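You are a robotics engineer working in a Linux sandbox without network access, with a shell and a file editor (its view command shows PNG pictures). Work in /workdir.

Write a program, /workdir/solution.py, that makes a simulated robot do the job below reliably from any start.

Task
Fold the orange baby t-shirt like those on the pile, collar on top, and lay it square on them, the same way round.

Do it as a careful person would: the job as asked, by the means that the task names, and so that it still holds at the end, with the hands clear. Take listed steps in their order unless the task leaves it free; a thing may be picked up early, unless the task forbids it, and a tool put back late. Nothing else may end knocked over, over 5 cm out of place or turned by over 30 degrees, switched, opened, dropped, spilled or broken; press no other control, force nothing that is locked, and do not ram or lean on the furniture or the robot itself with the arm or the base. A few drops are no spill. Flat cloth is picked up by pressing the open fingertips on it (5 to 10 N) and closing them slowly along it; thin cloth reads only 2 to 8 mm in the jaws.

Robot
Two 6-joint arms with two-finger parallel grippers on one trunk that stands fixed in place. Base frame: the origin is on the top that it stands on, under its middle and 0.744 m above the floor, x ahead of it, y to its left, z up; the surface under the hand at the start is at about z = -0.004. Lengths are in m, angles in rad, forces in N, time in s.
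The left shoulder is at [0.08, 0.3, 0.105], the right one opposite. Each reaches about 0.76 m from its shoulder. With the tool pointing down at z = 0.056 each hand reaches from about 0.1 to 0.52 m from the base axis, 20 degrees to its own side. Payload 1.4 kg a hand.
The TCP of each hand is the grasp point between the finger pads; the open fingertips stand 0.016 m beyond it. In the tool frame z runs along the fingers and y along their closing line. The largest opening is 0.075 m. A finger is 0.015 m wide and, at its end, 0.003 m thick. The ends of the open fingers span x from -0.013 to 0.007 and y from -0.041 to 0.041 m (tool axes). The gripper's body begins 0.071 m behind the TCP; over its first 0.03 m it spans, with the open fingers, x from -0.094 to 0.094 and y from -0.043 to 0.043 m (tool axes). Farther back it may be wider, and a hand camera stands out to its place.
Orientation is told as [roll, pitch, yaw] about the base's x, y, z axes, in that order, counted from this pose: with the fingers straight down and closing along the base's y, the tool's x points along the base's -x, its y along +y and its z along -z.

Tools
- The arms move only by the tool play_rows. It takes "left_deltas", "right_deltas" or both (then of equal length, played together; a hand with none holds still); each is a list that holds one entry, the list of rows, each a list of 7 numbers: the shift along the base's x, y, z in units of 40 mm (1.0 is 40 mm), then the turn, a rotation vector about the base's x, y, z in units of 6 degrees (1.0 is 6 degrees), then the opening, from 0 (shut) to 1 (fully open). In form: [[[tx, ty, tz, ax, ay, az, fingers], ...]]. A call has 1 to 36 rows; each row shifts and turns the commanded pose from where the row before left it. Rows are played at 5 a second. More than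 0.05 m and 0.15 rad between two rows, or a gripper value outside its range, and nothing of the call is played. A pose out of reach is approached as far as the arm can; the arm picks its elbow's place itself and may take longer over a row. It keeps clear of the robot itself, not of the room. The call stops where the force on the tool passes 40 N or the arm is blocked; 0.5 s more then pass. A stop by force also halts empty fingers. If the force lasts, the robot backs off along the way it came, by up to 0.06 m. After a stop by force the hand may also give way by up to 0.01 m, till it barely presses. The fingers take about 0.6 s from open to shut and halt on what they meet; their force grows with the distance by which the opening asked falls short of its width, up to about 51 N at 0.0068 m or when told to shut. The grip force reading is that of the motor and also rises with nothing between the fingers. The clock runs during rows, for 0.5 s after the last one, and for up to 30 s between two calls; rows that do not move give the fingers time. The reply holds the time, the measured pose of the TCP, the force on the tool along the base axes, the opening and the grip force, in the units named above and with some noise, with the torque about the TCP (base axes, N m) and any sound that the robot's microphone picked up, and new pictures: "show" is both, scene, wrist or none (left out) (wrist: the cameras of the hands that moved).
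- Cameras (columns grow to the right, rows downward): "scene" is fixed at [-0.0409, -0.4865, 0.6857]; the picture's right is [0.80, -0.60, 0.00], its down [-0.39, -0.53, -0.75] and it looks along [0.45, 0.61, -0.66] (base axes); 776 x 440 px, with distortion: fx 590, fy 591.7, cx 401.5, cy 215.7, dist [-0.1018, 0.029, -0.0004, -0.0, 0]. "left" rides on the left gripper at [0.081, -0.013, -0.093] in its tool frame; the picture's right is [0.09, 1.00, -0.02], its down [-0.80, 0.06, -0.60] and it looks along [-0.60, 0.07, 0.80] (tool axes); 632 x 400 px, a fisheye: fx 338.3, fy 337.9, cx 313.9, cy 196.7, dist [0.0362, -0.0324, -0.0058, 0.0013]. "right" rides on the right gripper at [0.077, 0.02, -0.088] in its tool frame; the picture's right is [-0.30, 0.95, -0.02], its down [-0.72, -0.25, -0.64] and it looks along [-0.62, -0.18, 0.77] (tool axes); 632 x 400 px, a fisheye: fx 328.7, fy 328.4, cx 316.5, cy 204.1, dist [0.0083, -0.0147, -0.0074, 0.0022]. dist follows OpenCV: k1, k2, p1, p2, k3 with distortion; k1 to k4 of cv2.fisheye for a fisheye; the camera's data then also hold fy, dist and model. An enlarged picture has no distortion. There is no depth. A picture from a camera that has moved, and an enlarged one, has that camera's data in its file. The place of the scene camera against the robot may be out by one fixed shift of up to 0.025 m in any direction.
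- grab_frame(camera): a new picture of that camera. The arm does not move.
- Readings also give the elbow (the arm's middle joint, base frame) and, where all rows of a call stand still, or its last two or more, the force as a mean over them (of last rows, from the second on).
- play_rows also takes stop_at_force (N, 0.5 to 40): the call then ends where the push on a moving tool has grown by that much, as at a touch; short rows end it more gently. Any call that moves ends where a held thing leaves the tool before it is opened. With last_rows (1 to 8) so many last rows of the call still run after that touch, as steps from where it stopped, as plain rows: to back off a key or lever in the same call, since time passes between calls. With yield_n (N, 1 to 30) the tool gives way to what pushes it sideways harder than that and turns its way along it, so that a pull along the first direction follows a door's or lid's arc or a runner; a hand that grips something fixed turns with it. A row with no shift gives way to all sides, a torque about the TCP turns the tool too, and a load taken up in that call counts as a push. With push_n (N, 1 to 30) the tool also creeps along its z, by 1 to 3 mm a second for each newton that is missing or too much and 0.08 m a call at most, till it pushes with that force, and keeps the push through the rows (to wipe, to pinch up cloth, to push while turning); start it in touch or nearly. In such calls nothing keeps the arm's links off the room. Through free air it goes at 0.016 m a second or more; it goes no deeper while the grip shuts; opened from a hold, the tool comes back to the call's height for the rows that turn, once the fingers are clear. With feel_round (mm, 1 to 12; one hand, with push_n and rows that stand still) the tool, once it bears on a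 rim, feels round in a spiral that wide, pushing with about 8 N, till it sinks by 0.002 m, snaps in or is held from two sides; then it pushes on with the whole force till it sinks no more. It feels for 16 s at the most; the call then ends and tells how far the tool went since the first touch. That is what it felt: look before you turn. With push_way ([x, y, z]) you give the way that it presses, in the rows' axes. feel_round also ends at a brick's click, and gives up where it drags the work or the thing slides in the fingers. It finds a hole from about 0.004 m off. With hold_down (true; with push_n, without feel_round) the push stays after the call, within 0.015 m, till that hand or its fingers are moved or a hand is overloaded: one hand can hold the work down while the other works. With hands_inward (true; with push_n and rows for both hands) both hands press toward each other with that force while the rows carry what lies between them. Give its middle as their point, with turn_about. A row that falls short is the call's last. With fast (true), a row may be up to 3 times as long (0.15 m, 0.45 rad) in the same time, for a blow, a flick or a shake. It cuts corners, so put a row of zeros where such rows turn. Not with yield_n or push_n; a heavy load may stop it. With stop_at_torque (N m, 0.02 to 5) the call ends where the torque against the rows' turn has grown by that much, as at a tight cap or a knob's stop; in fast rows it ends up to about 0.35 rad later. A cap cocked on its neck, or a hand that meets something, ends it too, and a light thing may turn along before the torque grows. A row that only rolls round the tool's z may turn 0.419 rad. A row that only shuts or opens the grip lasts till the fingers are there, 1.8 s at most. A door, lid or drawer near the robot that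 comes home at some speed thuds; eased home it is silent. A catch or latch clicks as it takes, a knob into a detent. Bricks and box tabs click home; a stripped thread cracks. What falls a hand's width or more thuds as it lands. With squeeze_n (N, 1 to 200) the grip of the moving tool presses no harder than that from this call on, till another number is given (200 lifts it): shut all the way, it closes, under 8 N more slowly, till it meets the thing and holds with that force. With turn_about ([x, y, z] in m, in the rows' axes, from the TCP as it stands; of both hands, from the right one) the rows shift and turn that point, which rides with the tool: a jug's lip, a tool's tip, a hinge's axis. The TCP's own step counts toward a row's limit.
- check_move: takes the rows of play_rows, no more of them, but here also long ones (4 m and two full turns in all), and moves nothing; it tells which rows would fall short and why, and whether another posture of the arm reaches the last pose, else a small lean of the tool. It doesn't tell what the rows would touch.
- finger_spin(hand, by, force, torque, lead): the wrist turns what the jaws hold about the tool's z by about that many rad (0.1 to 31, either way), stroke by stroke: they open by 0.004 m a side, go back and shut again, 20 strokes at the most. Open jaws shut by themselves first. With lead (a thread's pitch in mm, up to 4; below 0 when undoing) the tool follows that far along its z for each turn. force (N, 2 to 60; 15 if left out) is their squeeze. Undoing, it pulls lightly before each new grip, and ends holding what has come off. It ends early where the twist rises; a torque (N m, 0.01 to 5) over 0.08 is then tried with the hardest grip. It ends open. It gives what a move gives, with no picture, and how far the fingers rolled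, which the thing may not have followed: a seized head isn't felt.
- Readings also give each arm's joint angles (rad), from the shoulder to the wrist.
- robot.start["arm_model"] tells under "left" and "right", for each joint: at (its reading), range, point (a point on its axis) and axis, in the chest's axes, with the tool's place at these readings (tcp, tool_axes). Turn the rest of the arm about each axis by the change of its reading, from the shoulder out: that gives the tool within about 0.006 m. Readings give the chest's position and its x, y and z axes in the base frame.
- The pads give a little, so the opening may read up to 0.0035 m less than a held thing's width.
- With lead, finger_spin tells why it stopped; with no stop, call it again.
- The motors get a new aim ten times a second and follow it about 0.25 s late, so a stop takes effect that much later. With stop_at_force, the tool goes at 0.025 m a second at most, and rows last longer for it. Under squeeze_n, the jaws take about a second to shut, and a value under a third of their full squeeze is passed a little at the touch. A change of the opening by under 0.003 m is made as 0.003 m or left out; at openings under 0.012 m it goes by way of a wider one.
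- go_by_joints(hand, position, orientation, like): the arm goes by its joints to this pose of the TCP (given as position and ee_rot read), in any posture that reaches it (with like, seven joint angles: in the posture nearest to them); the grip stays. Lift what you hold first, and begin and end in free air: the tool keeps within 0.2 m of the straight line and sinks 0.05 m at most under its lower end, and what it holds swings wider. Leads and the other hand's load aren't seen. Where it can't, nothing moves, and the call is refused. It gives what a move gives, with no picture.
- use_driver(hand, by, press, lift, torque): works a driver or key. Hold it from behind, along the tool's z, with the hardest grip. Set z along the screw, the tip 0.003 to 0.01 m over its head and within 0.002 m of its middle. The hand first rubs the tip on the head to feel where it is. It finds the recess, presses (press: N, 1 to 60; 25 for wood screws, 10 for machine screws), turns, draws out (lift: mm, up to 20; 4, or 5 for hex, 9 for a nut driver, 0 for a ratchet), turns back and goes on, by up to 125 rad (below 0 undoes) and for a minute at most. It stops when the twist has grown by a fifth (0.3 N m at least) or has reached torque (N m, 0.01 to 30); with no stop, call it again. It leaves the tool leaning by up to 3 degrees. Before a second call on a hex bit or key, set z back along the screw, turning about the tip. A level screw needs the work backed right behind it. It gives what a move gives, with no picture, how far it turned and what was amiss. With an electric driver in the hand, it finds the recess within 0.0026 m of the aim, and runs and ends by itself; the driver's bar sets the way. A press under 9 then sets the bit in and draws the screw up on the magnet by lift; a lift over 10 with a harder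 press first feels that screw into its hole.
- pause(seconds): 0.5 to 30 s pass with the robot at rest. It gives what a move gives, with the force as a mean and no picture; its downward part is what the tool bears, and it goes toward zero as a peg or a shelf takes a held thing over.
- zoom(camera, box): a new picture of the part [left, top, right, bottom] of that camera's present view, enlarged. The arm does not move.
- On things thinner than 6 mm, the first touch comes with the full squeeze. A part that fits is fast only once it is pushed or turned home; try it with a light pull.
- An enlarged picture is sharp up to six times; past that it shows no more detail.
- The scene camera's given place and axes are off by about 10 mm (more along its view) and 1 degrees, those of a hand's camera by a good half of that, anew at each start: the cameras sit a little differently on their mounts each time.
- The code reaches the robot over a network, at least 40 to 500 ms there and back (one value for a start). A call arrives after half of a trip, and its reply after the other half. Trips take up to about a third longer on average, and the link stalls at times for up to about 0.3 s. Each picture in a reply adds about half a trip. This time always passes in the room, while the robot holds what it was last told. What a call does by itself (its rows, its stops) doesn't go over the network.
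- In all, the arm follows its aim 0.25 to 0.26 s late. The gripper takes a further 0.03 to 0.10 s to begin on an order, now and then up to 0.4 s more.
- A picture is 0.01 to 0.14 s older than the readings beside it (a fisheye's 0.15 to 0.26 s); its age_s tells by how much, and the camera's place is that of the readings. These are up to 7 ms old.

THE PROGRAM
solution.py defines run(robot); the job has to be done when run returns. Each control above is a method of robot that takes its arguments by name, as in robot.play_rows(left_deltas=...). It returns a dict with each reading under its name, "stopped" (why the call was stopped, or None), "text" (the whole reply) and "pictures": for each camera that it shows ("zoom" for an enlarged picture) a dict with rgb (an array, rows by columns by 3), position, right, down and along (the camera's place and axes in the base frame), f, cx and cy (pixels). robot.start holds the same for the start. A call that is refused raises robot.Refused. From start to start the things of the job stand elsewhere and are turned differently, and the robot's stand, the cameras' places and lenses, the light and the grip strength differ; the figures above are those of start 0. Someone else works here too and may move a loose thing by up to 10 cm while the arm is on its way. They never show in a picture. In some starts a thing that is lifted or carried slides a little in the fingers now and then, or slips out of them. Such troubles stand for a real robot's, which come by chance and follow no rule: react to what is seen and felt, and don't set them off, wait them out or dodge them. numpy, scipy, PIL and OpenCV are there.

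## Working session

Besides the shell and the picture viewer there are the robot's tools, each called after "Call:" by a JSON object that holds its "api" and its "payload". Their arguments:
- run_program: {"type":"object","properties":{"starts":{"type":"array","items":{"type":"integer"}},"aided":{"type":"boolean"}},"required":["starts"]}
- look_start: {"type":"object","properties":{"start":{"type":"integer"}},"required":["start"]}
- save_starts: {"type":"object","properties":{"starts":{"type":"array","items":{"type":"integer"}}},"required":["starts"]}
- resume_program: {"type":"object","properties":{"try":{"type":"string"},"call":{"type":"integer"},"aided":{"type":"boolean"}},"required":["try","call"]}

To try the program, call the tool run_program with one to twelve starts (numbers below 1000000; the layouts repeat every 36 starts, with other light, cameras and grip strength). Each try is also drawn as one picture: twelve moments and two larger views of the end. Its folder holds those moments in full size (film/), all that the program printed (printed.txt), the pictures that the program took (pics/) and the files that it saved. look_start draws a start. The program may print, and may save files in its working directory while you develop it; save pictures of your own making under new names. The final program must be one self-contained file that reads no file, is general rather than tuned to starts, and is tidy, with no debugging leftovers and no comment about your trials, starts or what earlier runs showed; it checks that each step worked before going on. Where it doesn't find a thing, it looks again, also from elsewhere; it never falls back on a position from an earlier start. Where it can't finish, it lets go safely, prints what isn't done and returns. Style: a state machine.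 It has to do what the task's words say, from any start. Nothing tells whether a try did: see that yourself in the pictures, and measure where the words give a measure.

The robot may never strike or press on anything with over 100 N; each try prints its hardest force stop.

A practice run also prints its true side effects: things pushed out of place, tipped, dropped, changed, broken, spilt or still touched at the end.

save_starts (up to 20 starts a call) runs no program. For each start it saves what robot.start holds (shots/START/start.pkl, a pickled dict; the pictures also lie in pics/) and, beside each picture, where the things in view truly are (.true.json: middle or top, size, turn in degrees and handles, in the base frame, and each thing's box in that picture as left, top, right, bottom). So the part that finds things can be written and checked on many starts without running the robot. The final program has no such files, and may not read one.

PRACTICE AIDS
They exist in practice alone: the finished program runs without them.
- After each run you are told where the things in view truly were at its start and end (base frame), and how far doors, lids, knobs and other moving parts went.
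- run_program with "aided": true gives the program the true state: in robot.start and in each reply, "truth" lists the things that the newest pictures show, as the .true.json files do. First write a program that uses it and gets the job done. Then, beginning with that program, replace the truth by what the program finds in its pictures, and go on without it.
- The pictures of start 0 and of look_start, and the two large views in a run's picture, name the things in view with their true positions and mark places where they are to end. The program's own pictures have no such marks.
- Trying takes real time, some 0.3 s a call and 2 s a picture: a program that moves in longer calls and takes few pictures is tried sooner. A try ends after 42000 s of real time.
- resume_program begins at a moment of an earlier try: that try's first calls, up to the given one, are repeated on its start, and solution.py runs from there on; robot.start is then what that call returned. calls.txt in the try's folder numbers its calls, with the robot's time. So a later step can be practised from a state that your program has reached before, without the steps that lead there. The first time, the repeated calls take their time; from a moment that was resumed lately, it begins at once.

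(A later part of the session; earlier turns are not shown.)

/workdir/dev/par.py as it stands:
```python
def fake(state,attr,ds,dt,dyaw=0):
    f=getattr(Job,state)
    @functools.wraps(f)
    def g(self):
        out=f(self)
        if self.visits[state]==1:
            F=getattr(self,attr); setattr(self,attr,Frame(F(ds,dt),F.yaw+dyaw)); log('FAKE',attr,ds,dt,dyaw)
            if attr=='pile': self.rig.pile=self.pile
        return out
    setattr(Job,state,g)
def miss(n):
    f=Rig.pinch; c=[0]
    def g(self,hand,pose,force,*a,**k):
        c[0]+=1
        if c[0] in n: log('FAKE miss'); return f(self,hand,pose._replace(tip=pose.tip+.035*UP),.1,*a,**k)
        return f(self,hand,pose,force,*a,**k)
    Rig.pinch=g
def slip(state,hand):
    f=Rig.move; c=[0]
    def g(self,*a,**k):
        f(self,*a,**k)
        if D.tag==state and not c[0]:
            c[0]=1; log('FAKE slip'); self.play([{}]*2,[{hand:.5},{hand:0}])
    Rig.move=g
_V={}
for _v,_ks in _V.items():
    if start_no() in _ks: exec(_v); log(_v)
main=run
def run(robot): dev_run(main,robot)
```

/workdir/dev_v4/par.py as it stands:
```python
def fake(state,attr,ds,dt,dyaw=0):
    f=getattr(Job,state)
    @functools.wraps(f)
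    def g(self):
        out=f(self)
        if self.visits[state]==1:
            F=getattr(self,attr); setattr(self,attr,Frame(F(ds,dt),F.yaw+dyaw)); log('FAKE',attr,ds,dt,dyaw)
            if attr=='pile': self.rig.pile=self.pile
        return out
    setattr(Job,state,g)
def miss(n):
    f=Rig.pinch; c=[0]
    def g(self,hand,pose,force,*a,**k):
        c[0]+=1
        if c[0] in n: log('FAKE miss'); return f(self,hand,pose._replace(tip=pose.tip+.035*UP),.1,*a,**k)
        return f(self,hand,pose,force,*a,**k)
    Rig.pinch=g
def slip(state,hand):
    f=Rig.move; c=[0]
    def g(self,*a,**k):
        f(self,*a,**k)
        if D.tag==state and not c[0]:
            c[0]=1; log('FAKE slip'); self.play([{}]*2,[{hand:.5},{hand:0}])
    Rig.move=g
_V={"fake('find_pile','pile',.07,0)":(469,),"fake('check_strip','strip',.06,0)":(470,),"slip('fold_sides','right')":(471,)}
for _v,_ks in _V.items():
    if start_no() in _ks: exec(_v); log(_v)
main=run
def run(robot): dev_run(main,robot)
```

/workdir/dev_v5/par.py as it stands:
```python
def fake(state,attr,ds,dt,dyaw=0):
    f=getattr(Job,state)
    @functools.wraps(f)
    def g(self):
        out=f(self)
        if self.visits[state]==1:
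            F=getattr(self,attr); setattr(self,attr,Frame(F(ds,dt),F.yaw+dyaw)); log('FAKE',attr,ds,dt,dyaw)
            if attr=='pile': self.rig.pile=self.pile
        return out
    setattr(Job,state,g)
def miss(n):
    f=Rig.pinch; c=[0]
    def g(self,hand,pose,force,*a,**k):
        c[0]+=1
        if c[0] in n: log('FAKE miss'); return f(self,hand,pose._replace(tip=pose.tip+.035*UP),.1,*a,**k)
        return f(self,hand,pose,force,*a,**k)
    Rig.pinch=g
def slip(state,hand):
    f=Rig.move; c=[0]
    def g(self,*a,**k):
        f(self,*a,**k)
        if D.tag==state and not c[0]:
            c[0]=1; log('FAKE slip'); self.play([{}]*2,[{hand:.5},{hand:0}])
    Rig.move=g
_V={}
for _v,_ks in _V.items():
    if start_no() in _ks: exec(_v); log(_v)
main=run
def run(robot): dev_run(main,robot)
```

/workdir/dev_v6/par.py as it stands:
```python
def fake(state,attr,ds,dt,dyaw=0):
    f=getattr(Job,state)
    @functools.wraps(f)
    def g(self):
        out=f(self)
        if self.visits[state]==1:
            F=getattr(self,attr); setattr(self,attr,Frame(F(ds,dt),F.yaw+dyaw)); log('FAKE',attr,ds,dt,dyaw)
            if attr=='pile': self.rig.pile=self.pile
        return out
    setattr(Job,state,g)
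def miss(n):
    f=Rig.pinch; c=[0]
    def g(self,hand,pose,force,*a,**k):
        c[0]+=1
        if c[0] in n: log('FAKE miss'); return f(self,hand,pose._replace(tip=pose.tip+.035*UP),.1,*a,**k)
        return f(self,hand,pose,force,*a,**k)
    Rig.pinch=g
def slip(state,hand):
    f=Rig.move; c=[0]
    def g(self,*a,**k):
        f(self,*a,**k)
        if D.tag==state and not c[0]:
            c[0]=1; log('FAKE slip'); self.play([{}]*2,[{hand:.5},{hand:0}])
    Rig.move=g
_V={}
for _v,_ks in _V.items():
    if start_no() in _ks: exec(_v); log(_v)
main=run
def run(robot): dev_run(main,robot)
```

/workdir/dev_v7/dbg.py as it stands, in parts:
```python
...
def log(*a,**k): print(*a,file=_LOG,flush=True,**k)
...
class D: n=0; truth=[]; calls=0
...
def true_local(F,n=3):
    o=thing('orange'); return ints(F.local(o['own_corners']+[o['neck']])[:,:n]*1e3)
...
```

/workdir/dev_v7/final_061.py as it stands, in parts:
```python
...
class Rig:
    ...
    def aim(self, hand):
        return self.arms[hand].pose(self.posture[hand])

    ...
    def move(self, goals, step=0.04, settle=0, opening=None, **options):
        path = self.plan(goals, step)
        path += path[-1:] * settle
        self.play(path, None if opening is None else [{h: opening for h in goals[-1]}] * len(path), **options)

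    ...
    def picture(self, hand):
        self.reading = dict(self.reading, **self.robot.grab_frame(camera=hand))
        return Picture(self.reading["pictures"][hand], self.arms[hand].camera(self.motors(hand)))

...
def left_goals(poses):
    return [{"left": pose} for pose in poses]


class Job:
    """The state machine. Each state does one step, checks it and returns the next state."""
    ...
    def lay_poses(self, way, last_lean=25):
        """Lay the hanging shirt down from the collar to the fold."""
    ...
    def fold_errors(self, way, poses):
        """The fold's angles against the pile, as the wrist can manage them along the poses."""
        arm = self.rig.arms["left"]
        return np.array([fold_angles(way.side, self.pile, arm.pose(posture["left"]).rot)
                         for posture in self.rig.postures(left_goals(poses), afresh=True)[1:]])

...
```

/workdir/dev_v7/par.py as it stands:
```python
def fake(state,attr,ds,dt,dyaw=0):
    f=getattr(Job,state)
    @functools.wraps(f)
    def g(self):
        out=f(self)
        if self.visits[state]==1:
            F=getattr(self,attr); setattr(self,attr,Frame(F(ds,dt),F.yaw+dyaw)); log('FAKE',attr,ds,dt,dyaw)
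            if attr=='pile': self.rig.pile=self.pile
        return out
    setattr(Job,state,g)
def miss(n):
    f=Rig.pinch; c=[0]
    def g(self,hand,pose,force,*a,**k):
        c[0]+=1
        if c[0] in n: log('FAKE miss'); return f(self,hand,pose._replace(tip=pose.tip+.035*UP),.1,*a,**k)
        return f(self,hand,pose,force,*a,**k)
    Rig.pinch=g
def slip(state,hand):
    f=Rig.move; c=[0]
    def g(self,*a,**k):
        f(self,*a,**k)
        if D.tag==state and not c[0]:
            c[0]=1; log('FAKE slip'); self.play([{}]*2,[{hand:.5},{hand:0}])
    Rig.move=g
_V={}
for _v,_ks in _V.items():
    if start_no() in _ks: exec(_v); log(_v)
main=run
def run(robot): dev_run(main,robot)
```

View /workdir/dev/m.png

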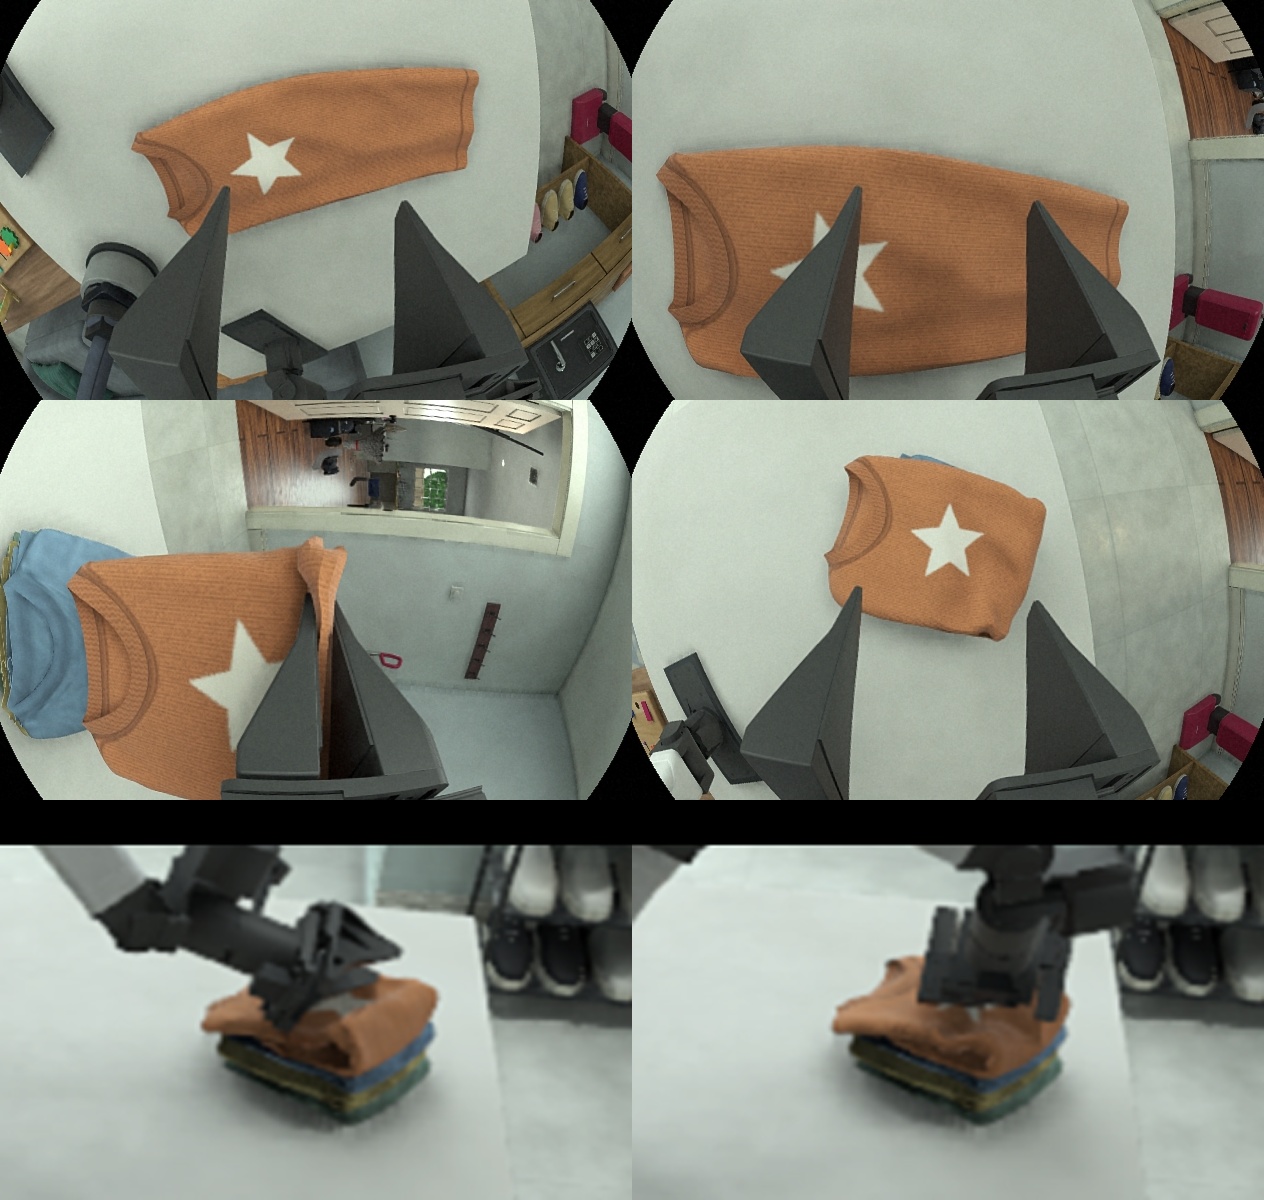

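```bash
cd /workdir; for f in an.py se.py sv.py kk.sh lg.sh mk.sh; do echo "== $f"; cat dev/$f; done; grep -n '#DEV' dev/job.py
```

```text
== an.py
# an.py RUNS: packet edges (mm beyond the pile box) and their angles in the program's pile frame, by way
import sys,pickle,os,glob
exec(open('/workdir/dev/off.py').read()); rows=[]
for d0 in [d for r in sys.argv[1].split(',') for d in glob.glob(f'/workdir/runs/{r}*')]:
    k=int(d0.split('start')[-1].split('_')[0]); L=open(d0+'/log.txt').read().split('\n'); g=lambda key:([l for l in L if l.startswith(key)] or ['? ? ? ? ?'])[-1].split()
    fs=sorted(glob.glob(d0+'/*_check_stack_left.pkl'))
    if not fs: continue
    S=pickle.load(open(d0+'/states.pkl','rb')); j=S[max(S)][0]; P=Frame(j['pile']['origin'],j['pile']['yaw']); d=pickle.load(open(fs[-1],'rb')); c=Picture(d['pic'],d['pose'])
    st=c.starred(c.orange,P.origin[2]+.03)
    if not st: continue
    s,t,_=P.local(c.ground(c.clear(st[0]),P.origin[2]+.018)).T
    def fit(x,y,m,at): 
        if m.sum()<15: return np.nan,np.nan
        a,b=theilslopes(y[m],x[m])[:2]; return np.degrees(a),(a*at+b)*1e3
    mid=(s>.05)&(s<.16); l=fit(s,t,mid&(t>.04),.1); r=fit(s,t,mid&(t<-.04),.1); f=fit(t,s,(abs(t)<.05)&(s>.15),0); w=g('way'); e=np.array(eval(w[6])) if len(w)>6 else np.zeros((7,3))
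    rows.append((' '.join(w[1:4]),k%36,k,[l[0],r[0],-f[0],l[1],r[1],f[1],s.min()*1e3,t.min()*1e3,t.max()*1e3,P.local(st[2].origin)[1]*1e3,*e[-1],*e[-4]]))
print('way lay k | aL aR aF tL tR sF smin tmin tmax star | end slope,turn,lean mid slope,turn,lean')
for key in sorted({r[0] for r in rows}):
    R=[r for r in sorted(rows) if r[0]==key]; A=np.array([r[3] for r in R])
    print(key,len(R),'mean',ints(np.nanmean(A,0)),'sd',ints(np.nanstd(A,0)))
    if os.environ.get('V') and re.search(os.environ['V'],key):
        for r in R: print('  ',r[1],r[2],ints(np.nan_to_num(r[3],nan=99)))
== se.py
# se.py RUNS: strip edges and star in the commanded strip frame
import sys,pickle,glob
exec(open('/workdir/dev/core.py').read()+open('/workdir/dev/vis.py').read())
I=lambda a:','.join('-' if np.isnan(x) else str(int(round(x*1e3))) for x in a); rows=[]
for d0 in [d for r in sys.argv[1].split(',') for d in glob.glob(f'/workdir/runs/{r}_*')]:
    if not glob.glob(d0+'/*_check_strip_left.pkl'): continue
    k=int(d0.split('start')[-1].split('_')[0]); L=open(d0+'/log.txt').read().split('\n'); g=lambda key,i=0:([l for l in L if l.startswith(key)] or ['? ? 0 [0,0,0] [0,0,0]'])[i].split()
    d=pickle.load(open(sorted(glob.glob(d0+'/*_check_strip_left.pkl'))[-1],'rb')); c=Picture(d['pic'],d['pose']); F=Frame([.16,.075,d['table']],-22)
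    s,t,_=F.local(c.outline(c.orange,F,STRIP_BOX,.006)).T; e=lambda sd:[np.median(np.r_[t[(abs(s-a)<.02)&(sd*t>.04)]]) if ((abs(s-a)<.02)&(sd*t>.04)).any() else np.nan for a in (.035,.11,.2,.3)]
    st=c.starred(c.orange,d['table']+.012); 
    rows.append((eval(g('shut l')[4])[1],f"{k}({k%36}) tiltL {eval(g('shut l')[4])[1]} z{eval(g('shut l')[3])[2]} R {eval(g('shut r')[4])[1]} z{eval(g('shut r')[3])[2]} left {I(e(1))} right {I(e(-1))} star {st and I(F.local(st[2].origin)[:2])}"))
for _,r in sorted(rows): print(r)
== sv.py
# sv.py dirs...: top views of the strip in the program's strip frame
import sys,pickle,glob
exec(open('/workdir/dev/core.py').read()+open('/workdir/dev/vis.py').read())
ims=[]
for d0 in sys.argv[1:]:
    S=pickle.load(open(d0+'/states.pkl','rb')); j=S[max(S)][0]; F=Frame(j['strip']['origin'],j['strip']['yaw']); d=pickle.load(open(sorted(glob.glob(d0+'/*_check_strip_left.pkl'))[-1],'rb')); c=Picture(d['pic'],d['pose'])
    s,t=np.mgrid[.36:-.03:-.001,.105:-.105:-.001]; uv=c.pixels(F(s[...,None],t[...,None],.008)).astype(np.float32); im=cv2.remap(c.rgb,uv[...,0],uv[...,1],cv2.INTER_LINEAR)[:,:,::-1].copy()
    cv2.rectangle(im,(30,24),(180,360),(0,255,0),1); cv2.putText(im,d0.split('start')[-1],(4,14),0,.5,(0,0,255),1); ims.append(im)
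while len(ims)%6: ims.append(ims[0]*0)
cv2.imwrite('/workdir/dev/m.png',np.vstack([np.hstack(ims[i:i+6]) for i in range(0,len(ims),6)]))
== kk.sh
cd /workdir; for k in hover hang chk '!!' '??' 'no sight' 'again l' 'again r'; do echo "$k: $(grep -h "^ *$k" runs/$1_*/log.txt | cut -c1-48 | sed "s/^ *$k//; s/ \[\[.*//; s/ \[\]//" | tr '\n' ';')"; done; date
== lg.sh
for d in $(ls -d /workdir/runs/$1_start${2:-*} | sort -t t -k3 -n); do k=${d##*start}; echo "== $k ($((k%36)))"; grep -v '^   \.\|^  File\|^    \|^$\|Traceback' $d/log.txt | grep -v "${SKIP:-^calib\|^pile\|^shirt}" | sed 's/, /,/g; s/  */ /g' | uniq -w 60 | cut -c1-${W:-170}; done
== mk.sh
cd /workdir; cat dev/dbg.py dev/core.py dev/vis.py dev/job.py dev/par.py $* > solution.py; python3 -m py_compile solution.py
77:        D.job = self  #DEV
83:            D.tag = state.__name__  #DEV
91:                log('?? ' + traceback.format_exc())  #DEV
161:                    log('no sight', hand, yaw, bool(picture), sight and sight['fit'])  #DEV
174:        if D.truth: log('shirt', diff(self.shirt, true_shirt()))  #DEV
188:                log('again', hand[0], round(fit, 2), ints((self.shirt.local(seen(*grip))[:2] - grip) * 1e3), round(seen.yaw - self.shirt.yaw))  #DEV
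238:                    if D.truth: log('pile', diff(self.pile, true_pile()))  #DEV
273:            log('way', way.side, way.lean, 'd' if roomy else 't', round(way.knots[-1, 0] * 1e3), round(_, 1), ints(self.fold_errors(way, self.lift_poses(way) + self.lay_poses(way))[-7:]))  #DEV
287:        log('hover', beyond is not None and ints(beyond * 1e3))  #DEV
306:        log('hang', beyond is not None and ints(beyond * 1e3), D.truth and true_local(Frame(rig.tip('left') - HALF_GRIP[1] * self.way.side * self.pile.v, self.pile.yaw)))  #DEV
330:        if D.truth: log('top0', true_top(), true_local(true_pile(), 2))  #DEV
336:            log('twist', twist)  #DEV
353:                log('seen', edges is not None and ints(edges * 1e3), round(star / STAR_AREA, 2))  #DEV
354:                if D.truth: log('top1', true_top())  #DEV
355:                if D.truth: log('end', true_local(true_pile(), 2), 'blue', diff(true_pile(), D.pile0))  #DEV
```

```bash
cd /workdir && for d in runs/0[456]*; do k=${d##*start}; case $((k%36)) in 10) echo $d;; esac; done; ls dev
```

```text
runs/040_start118
runs/045_start226
runs/055_start1018
runs/062_start1054
S.npy
X.pkl
an.py
brief.sh
cal0.py
cal1.py
cal2.py
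cam.py
col.pkl
core.py
dbg.py
e1.py
e10.py
e11.py
e12.py
e13.py
e14.py
e15.py
e2.py
e3.py
e4.py
e5.py
e6.py
e7.py
e8.py
e9.py
ends.py
ev.py
feas.py
feas2.py
feas3.py
feas4.py
feas5.py
feas6.py
feas7.py
final.sh
fitcol.py
fitcol2.py
fits.py
fits2.py
fits3.py
fv.py
hg.py
job.py
keys.py
kin.py
kk.sh
layouts.py
lg.sh
lib.py
lib2.py
lib3.py
m.png
m1.png
m2.png
mk.sh
mock.py
mont.py
off.py
par.py
pnp.pkl
pnp.py
pr.sh
probe.py
probe2.py
res.sh
se.py
seg.py
sheet.py
sheet0.png
sheet1.png
sheet2.png
show.sh
sph.py
stiff.py
sv.py
sw.py
t1.py
t2.py
t3.py
t4.py
t5.py
t6.py
tv.py
vis.py
x.py
```

```bash
cd /workdir && V=-60 python dev/an.py 057,058,059,060 2>&1 | cut -c1-170; echo; V=-60 python dev/an.py 045,046,047,048,049,050,051,052,053,054 2>&1 | grep -A22 -- '-60' | cut -c1-150; grep -h '^way 1 -60' runs/05[789]*/log.txt runs/060*/log.txt | cut -c1-200; for d in $(grep -l '^way 1 -60' runs/05[789]*/log.txt runs/060*/log.txt); do echo $d $(grep '^end' $d); done; diff dev_v4/job.py dev/job.py | grep -n 'LAY_END\|DRAW_OVER'
```

```text
way lay k | aL aR aF tL tR sF smin tmin tmax star | end slope,turn,lean mid slope,turn,lean
-1 0 d 1 mean [1,8,-2,78,-68,178,-5,-76,80,8,0,0,25,0,0,-2] sd [0,0,0,0,0,0,0,0,0,0,0,0,0,0,0,0]
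-1 0 t 1 mean [0,9,-1,78,-74,184,5,-80,80,5,0,0,24,18,9,-16] sd [0,0,0,0,0,0,0,0,0,0,0,0,0,0,0,0]
-1 30 d 1 mean [0,8,-2,81,-60,178,-4,-70,84,15,0,-1,19,20,11,-17] sd [0,0,0,0,0,0,0,0,0,0,0,0,0,0,0,0]
1 -60 d 9 mean [1,0,2,70,-74,183,1,-84,76,-1,-4,3,-72,0,3,-85] sd [4,7,3,6,5,5,7,6,7,7,3,3,4,0,4,3]
   11 623 [2,4,-1,69,-79,192,11,-88,70,-6,-6,7,-75,0,8,-87]
   11 659 [-1,7,1,76,-71,185,1,-79,82,2,-6,6,-75,0,8,-87]
   11 695 [-3,7,1,65,-80,180,-1,-86,73,-5,-7,7,-75,0,8,-87]
   11 731 [-7,1,-2,75,-77,180,-6,-80,85,-5,-7,7,-75,0,8,-87]
   19 631 [1,5,3,66,-74,179,-8,-78,69,-1,0,1,-61,0,0,-81]
   24 636 [9,-9,9,66,-76,191,9,-91,79,-4,-2,1,-71,0,0,-81]
   24 672 [1,-13,4,61,-78,176,7,-90,63,-11,-3,1,-72,0,-2,-82]
   24 708 [4,-3,5,77,-70,185,-1,-87,84,6,-3,0,-72,0,-2,-82]
   31 679 [1,7,2,78,-65,179,-6,-73,80,13,0,-1,-70,0,2,-87]
1 0 d 8 mean [0,7,3,71,-72,175,-2,-81,75,2,0,0,41,7,10,36] sd [3,3,2,3,6,6,5,4,2,4,0,1,25,6,11,35]
1 0 t 13 mean [0,11,1,72,-77,182,3,-88,76,2,0,-2,24,-16,-8,-19] sd [3,3,1,3,5,2,3,6,4,4,0,1,1,5,13,8]

1 -60 d 5 mean [0,1,-1,71,-79,189,5,-86,74,-6,-1,2,-66,0,2,-83] sd [3,9,2,3,5,6,8,3,4,6,2,3,6,0,3,4]
   10 226 [-3,2,-2,69,-82,195,7,-84,71,-7,0,0,-59,0,0,-77]
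   11 443 [4,8,2,71,-77,188,0,-89,77,-2,-5,7,-74,0,8,-87]
   19 451 [2,6,1,76,-71,177,-8,-81,81,3,0,1,-60,0,0,-81]
   24 240 [-2,-16,-1,68,-85,193,14,-91,71,-12,-2,1,-71,0,0,-81]
   31 247 [-2,4,-2,70,-80,191,12,-85,71,-11,0,1,-67,0,2,-87]
1 0 d 50 mean [-2,8,1,75,-76,175,-3,-85,80,1,0,0,25,6,4,23] sd [4,5,2,7,5,5,6,6,9,6,0,0,14,6,6,24]
1 0 t 11 mean [-3,11,3,76,-78,185,5,-89,81,-2,0,0,25,-13,-1,-12] sd [5,3,3,8,7,6,4,6,9,9,0,0,1,5,9,5]
way 1 -60 d 87 11.6 [[0,2,-81],[0,11,-87],[0,11,-87],[0,8,-87],[0,0,-87],[0,0,-83],[-6,7,-75]]
way 1 -60 d 87 6.0 [[0,1,-66],[0,2,-82],[0,2,-82],[0,0,-81],[0,0,-75],[0,0,-68],[0,1,-61]]
way 1 -60 d 87 7.2 [[0,1,-74],[0,2,-81],[0,2,-81],[0,0,-81],[0,0,-79],[0,0,-75],[-2,1,-71]]
way 1 -60 d 87 11.7 [[0,2,-80],[0,11,-87],[0,11,-87],[0,8,-87],[0,0,-87],[0,-2,-83],[-6,6,-75]]
way 1 -60 d 87 8.3 [[0,1,-74],[0,0,-82],[0,0,-82],[0,-2,-82],[0,-2,-80],[0,-2,-77],[-3,1,-72]]
way 1 -60 d 87 8.0 [[0,2,-72],[0,5,-87],[0,5,-87],[0,2,-87],[0,-2,-83],[0,-2,-76],[0,-1,-70]]
way 1 -60 d 87 12.1 [[0,2,-81],[0,11,-87],[0,11,-87],[0,8,-87],[0,1,-87],[0,-2,-84],[-7,7,-75]]
way 1 -60 d 87 8.2 [[0,1,-74],[0,0,-82],[0,0,-82],[0,-2,-82],[0,-2,-79],[0,-2,-76],[-3,0,-72]]
way 1 -60 d 87 12.2 [[0,2,-81],[0,11,-87],[0,11,-87],[0,8,-87],[0,1,-87],[0,-2,-84],[-7,7,-75]]
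runs/058_start623/log.txt end [[34,-39],[36,40],[129,-37],[55,24],[16,-2]] blue [0,0,0,0]
runs/058_start631/log.txt end [[36,-21],[22,22],[92,-52],[45,45],[-2,4]] blue [0,-2,0,1]
runs/058_start636/log.txt end [[38,-53],[18,39],[123,-44],[78,43],[25,-16]] blue [0,0,0,0]
runs/059_start659/log.txt end [[26,-27],[28,46],[128,-39],[49,43],[6,5]] blue [0,0,0,0]
runs/059_start672/log.txt end [[18,-53],[13,54],[114,-43],[75,26],[16,-10]] blue [0,0,0,0]
runs/059_start679/log.txt end [[29,-35],[18,33],[96,-46],[48,36],[-2,17]] blue [0,0,0,0]
runs/060_start695/log.txt end [[20,-30],[18,38],[107,-48],[46,34],[5,-5]] blue [0,0,0,0]
runs/060_start708/log.txt end [[33,-59],[19,51],[106,-37],[68,35],[11,-1]] blue [0,0,0,0]
runs/060_start731/log.txt end [[27,-22],[30,77],[105,-37],[44,35],[-3,5]] blue [0,0,0,0]
6:< DRAW_OVER = np.array([(-0.045, 0.18, 0), (-0.045, 0.143, 0), (-0.03, 0.135, 0), (0.025, 0.128, 0), (0.087, 0.096, 15)])
8:< LAY_END = np.array([(0.142, 0.06, -80), (0.145, 0.04, -40), (0.141, 0.022, 0), (0.131, 0.03, 40), (0.116, 0.045, 80)])
11:> DRAW_OVER = np.array([(-0.045, 0, 0.18, 0), (-0.045, 0, 0.143, 0), (-0.03, 0, 0.135, 0),
16:> LAY_END = np.array([(0.133, 0.06, -80), (0.139, 0.04, -40), (0.14, 0.022, 0), (0.13, 0.03, 40), (0.116, 0.045, 80)])
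50:<         s, z = (np.interp(lean, LAY_END[:, 2], LAY_END[:, i]) for i in (0, 1))
53:>         last_s, last_z = (np.interp(way.lean + last_lean, LAY_END[:, 2], LAY_END[:, i]) for i in (0, 1))
81:<             way = Way(side, lean, (DRAW_OVER if roomy else SET_DOWN).copy())
83:>             way = Way(side, lean, 0 if roomy else side * SET_DOWN_SKEW, (DRAW_OVER if roomy else SET_DOWN).copy())
```

```bash
cd /workdir && cat dev/dbg.py; cat dev/off.py; cat dev/feas7.py
```

```text
import traceback,os,time,pickle,numpy as np,cv2
_LOG=open('log.txt','a'); np.set_printoptions(suppress=True,linewidth=170)
def log(*a,**k): print(*a,file=_LOG,flush=True,**k)
def ints(a): return str(np.round(a).astype(int).tolist()).replace(' ','')
class D: n=0; truth=[]; calls=0
def start_no():
    try: return int(os.getcwd().split('start')[-1].split('_')[0])
    except ValueError: return int(os.environ['START'])
def logcall(b,path):
    r=b.reading; D.calls=D.k; save_state()
    if r['stopped'] or any('reach' in k for k in r): log('   !! call',r['stopped'],[(k[:5],r[k]) for k in r if 'reach' in k])
    log('   .',D.calls,r['time_s'],*[(h[0],np.round((b.tip(h)-b.aim(h)[0])*1e3).astype(int).tolist(),round(r[h+'_ft_force'][2]),round(b.width(h)*1e3,1)) for h in path],*[r[k] for k in r if 'sound' in k])
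def snap(b,tag,cams=('scene',)):
    for c in cams:
        r=b.robot.grab_frame(camera=c); D.truth=(r.get('truth') or [])+D.truth; pic=r['pictures'][c]
        cv2.imwrite(f'{D.n:02d}_{tag}_{c}.png',pic['rgb'][:,:,::-1])
        pickle.dump(dict(pic=pic,truth=r.get('truth'),r={k:v for k,v in b.reading.items() if k!='pictures'}),open(f'{D.n:02d}_{tag}_{c}.pkl','wb'))
    D.n+=1
def thing(name): return [t for t in D.truth if name in t['name']][0]
def true_shirt():
    o=thing('orange'); n=np.array(o['neck']); c=np.array(o['own_corners']); return Frame(np.r_[n[:2],o['centre'][2]-0.002],heading((c[0]+c[1])/2-n))
def true_pile():
    p=thing('blue'); return Frame(np.array(p['centre'])-0.089*unit(p['yaw']-90)+0.01*UP,p['yaw']-90)
def true_local(F,n=3):
    o=thing('orange'); return ints(F.local(o['own_corners']+[o['neck']])[:,:n]*1e3)
def keep(b,h,p):
    r=b.reading; D.truth=(r.get('truth') or [])+D.truth
    pickle.dump(dict(pic=r['pictures'][h],pose=(p.place,p.axes),table=b.table,truth=r.get('truth'),motors=b.motors(h)),open(f'{D.n:02d}_{D.tag}_{h}.pkl','wb')); cv2.imwrite(f'{D.n:02d}_{D.tag}_{h}.png',p.rgb[:,:,::-1]); D.n+=1
def diff(A,B): return ints([*B.local(A.origin)*1e3,A.yaw-B.yaw])
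D.tag='v'
def _pack(o):
    if isinstance(o,dict): return {k:_pack(v) for k,v in o.items() if k not in ('pictures','robot')}
    if hasattr(o,'_fields'): return {'__n':type(o).__name__,'v':_pack(list(o))}
    if isinstance(o,(list,tuple)): return type(o)(_pack(v) for v in o)
    if hasattr(o,'__self__'): return {'__m':o.__name__}
    if type(o).__name__ in globals() and hasattr(o,'__dict__'): return {'__c':type(o).__name__,**_pack(o.__dict__)}
    return None if callable(o) else o
def _unpack(o):
    if isinstance(o,dict):
        d={k:_unpack(v) for k,v in o.items()}
        if '__n' in d: return globals()[d['__n']](*d['v'])
        if '__c' not in d: return d
        c=globals()[d.pop('__c')]; x=c.__new__(c); x.__dict__.update(d); return x
    return type(o)(_unpack(v) for v in o) if isinstance(o,(list,tuple)) else o
class Proxy:
    def __init__(s,r): s.r=r; s.start=r.start; s.Refused=r.Refused; D.k=0
    def __getattr__(s,n):
        def f(**k):
            D.k+=1; out=getattr(s.r,n)(**k); D.truth=((out.get('truth') or [])+D.truth)[:40]; return out
        return f
def save_state():
    if getattr(D,'job',None): D.states[D.k]=(_pack(D.job),D.truth[:12],_pack(D.pile0))
D.states={}
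def load_state(robot,run,call):
    j,D.truth,p=pickle.load(open(f'/workdir/runs/{run}/states.pkl','rb'))[call]; D.pile0=_unpack(p); j=_unpack(j); j.rig.robot=robot; j.visits=Counter(j.visits); j.resume=getattr(j,j.resume['__m']); D.job=j; D.k=call; return j
def dev_run(main,robot):
    D.truth=robot.start.get('truth') or []
    try:
        try: D.pile0=D.truth and true_pile()
        except IndexError: D.pile0=None
        main(Proxy(robot))
    except Exception:
        import traceback; log('?? '+traceback.format_exc())
    pickle.dump(D.states,open('states.pkl','wb'))
def variant(name):
    for i in range(999):
        try: os.close(os.open(f'/tmp/variant_{name}_{i}',os.O_CREAT|os.O_EXCL)); return i
        except FileExistsError: pass
def zoom_at(b,h,c,tag,half=.14,flip=True):
    p=Picture(b.robot.grab_frame(camera=h)['pictures'][h],b.arms[h].camera(b.motors(h))); u,v=p.pixels(c[None])[0]; w=330*half/np.linalg.norm(c-p.place)
    box=[int(np.clip(x,0,m)) for x,m in zip((u-w,v-.63*w,u+w,v+.63*w),(632,400,632,400))]
    if box[2]-box[0]<20 or box[3]-box[1]<20: return
    r=b.robot.zoom(camera=h,box=box); k=-1 if flip else 1; cv2.imwrite(f'{D.n:02d}_{tag}.png',r['pictures']['zoom']['rgb'][::k,::k,::-1]); D.n+=1
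def side_view(b,P,tag='side'):
    c=P(.089,0,.015); a=heading(c-b.arms['right'].foot); d=max(.2,np.linalg.norm(c-b.arms['right'].foot)-.62)
    b.travel({'right':(c-d*unit(a)+.10*UP,tool(a,70))},{'right':1.}); zoom_at(b,'right',c,tag)
def watch(b,P):
    c=P(.07,0,.05); a=heading(c-np.array([.3,-.3,0])); a+=np.clip(P.yaw+90-a,-12,25); d=max(.3,np.linalg.norm(c-b.arms['right'].foot)-.45)
    b.travel({'right':Pose(c-d*unit(a)+.08*UP,tool(a,60))},{'right':1.}); zoom_at(b,'right',c,'w',.17)
def true_top(): return ints([(thing('orange')['top_z']-D.pile0.origin[2])*1e3,(thing('orange')['centre'][2]-D.pile0.origin[2])*1e3]) if D.pile0 else ''
import os,sys; os.environ.setdefault('START','0'); os.chdir('/tmp')
for f in('dbg','core','vis','job'): exec(open(f'/workdir/dev/{f}.py').read())
log=print
def gaps(rig,p,n=3):
    (l,_),(r,_)=(rig.arms[h].body(p[h]) for h in HANDS); m=np.vstack([l,r,POST[:,:1]*UP]); a,b=PAIRS; g=np.linalg.norm(m[a]-m[b],axis=1)-RADII[a]-RADII[b]
    return [(int(a[i]),int(b[i])-24,round(g[i]*1e3)) for i in np.argsort(g)[:n]]
exec(open('/workdir/dev/off.py').read()); exec(open('/workdir/dev/layouts.py').read())
class R:
    def check_move(**k): return dict(text='')
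def one(k):
    R.start=pickle.load(open(f'/workdir/shots/{k}/start.pkl','rb')); D.truth=LAYOUTS[k]; j=Job(R); rig=j.rig; rig.pile=j.pile=true_pile(); rig.table=true_shirt().origin[2]; out=[]; arm=rig.arms['left']; D.truth=[]
    j.strip=Frame([*STRIP_PLACE,rig.table],STRIP_YAW); globals()['log']=lambda *a:a[0]=='twist' and out.append(f't{a[1]}')
    rig.posture=rig.postures([{'left':Pose(j.strip(.1,.09,.12),tool(STRIP_YAW-90))}])[-1]; j.choose_way()
    rig.posture=rig.postures(left_goals(j.lift_poses(j.way)+j.lay_poses(j.way)),True)[-1]; a=rig.aim('left')
    rig.posture=rig.postures(left_goals([Pose(a.tip+.06*j.pile.u+.13*UP,a.rot,SQUARE_FOLD)]))[-1]; P=[]
    def play(path,*a,**k): P.append(np.array([rig.posture['left']]+[p['left'] for p in path])); rig.posture=dict(rig.posture,**path[-1])
    rig.play=play; j.smooth()
    if not P: return f'{k} none'
    cl=1
    for x in P[0]:
        tip,rot,_,_,balls=arm.chain(x); pts=np.vstack([balls[8:],tip+rot@[0,.04,0],tip+rot@[0,-.04,0],tip+(CORNERS-TIP)@rot.T]); r=np.r_[RADII[8:24],np.zeros(6)]; l=j.pile.local(pts); cl=min(cl,(np.linalg.norm(l-np.clip(l,[0,-.085,-1],[.19,.085,.04]),axis=1)-r).min())
    return f'{k}:{j.way.side},{j.way.lean},{j.way.knots[-1,0]*1e3:.0f} {out[-1]} j{np.degrees(max(abs(np.diff(q,axis=0)).max() for q in P)):.0f} c{cl*1e3:.0f};'
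from multiprocessing import Pool
with Pool(4) as p: print(*p.map(one,range(36)))
```

```bash
cd /workdir && cp dev/par.py dev/par0.py && python - <<'E'
s=open('dev/par0.py').read()
extra='''
def _lay(self):
    rig, way = self.rig, self.way
    lean = self.fold_errors(way, [rig.aim("left")] + self.lay_poses(way))[-1, 2]
    poses=self.lay_poses(way, lean - way.lean)
    for part in (poses[:2],poses[2:4],poses[4:5],poses[5:]):
        rig.move(left_goals(part), step=0.02)
        if D.truth: log('lay', true_local(D.pile0 or self.pile))
    rig.picture('left')
    self.resume, self.undone = self.check_stack, "x"
    return self.release
_lay.__name__='lay'; Job.lay=_lay
_sm=Job.smooth
def smooth(self):
    self.rig.picture('left'); return _sm(self)
Job.smooth=smooth
'''
open('dev/par.py','w').write(s.replace('_V={}',extra+'_V={}'))
E
bash dev/mk.sh
```

```text
(no output)
```

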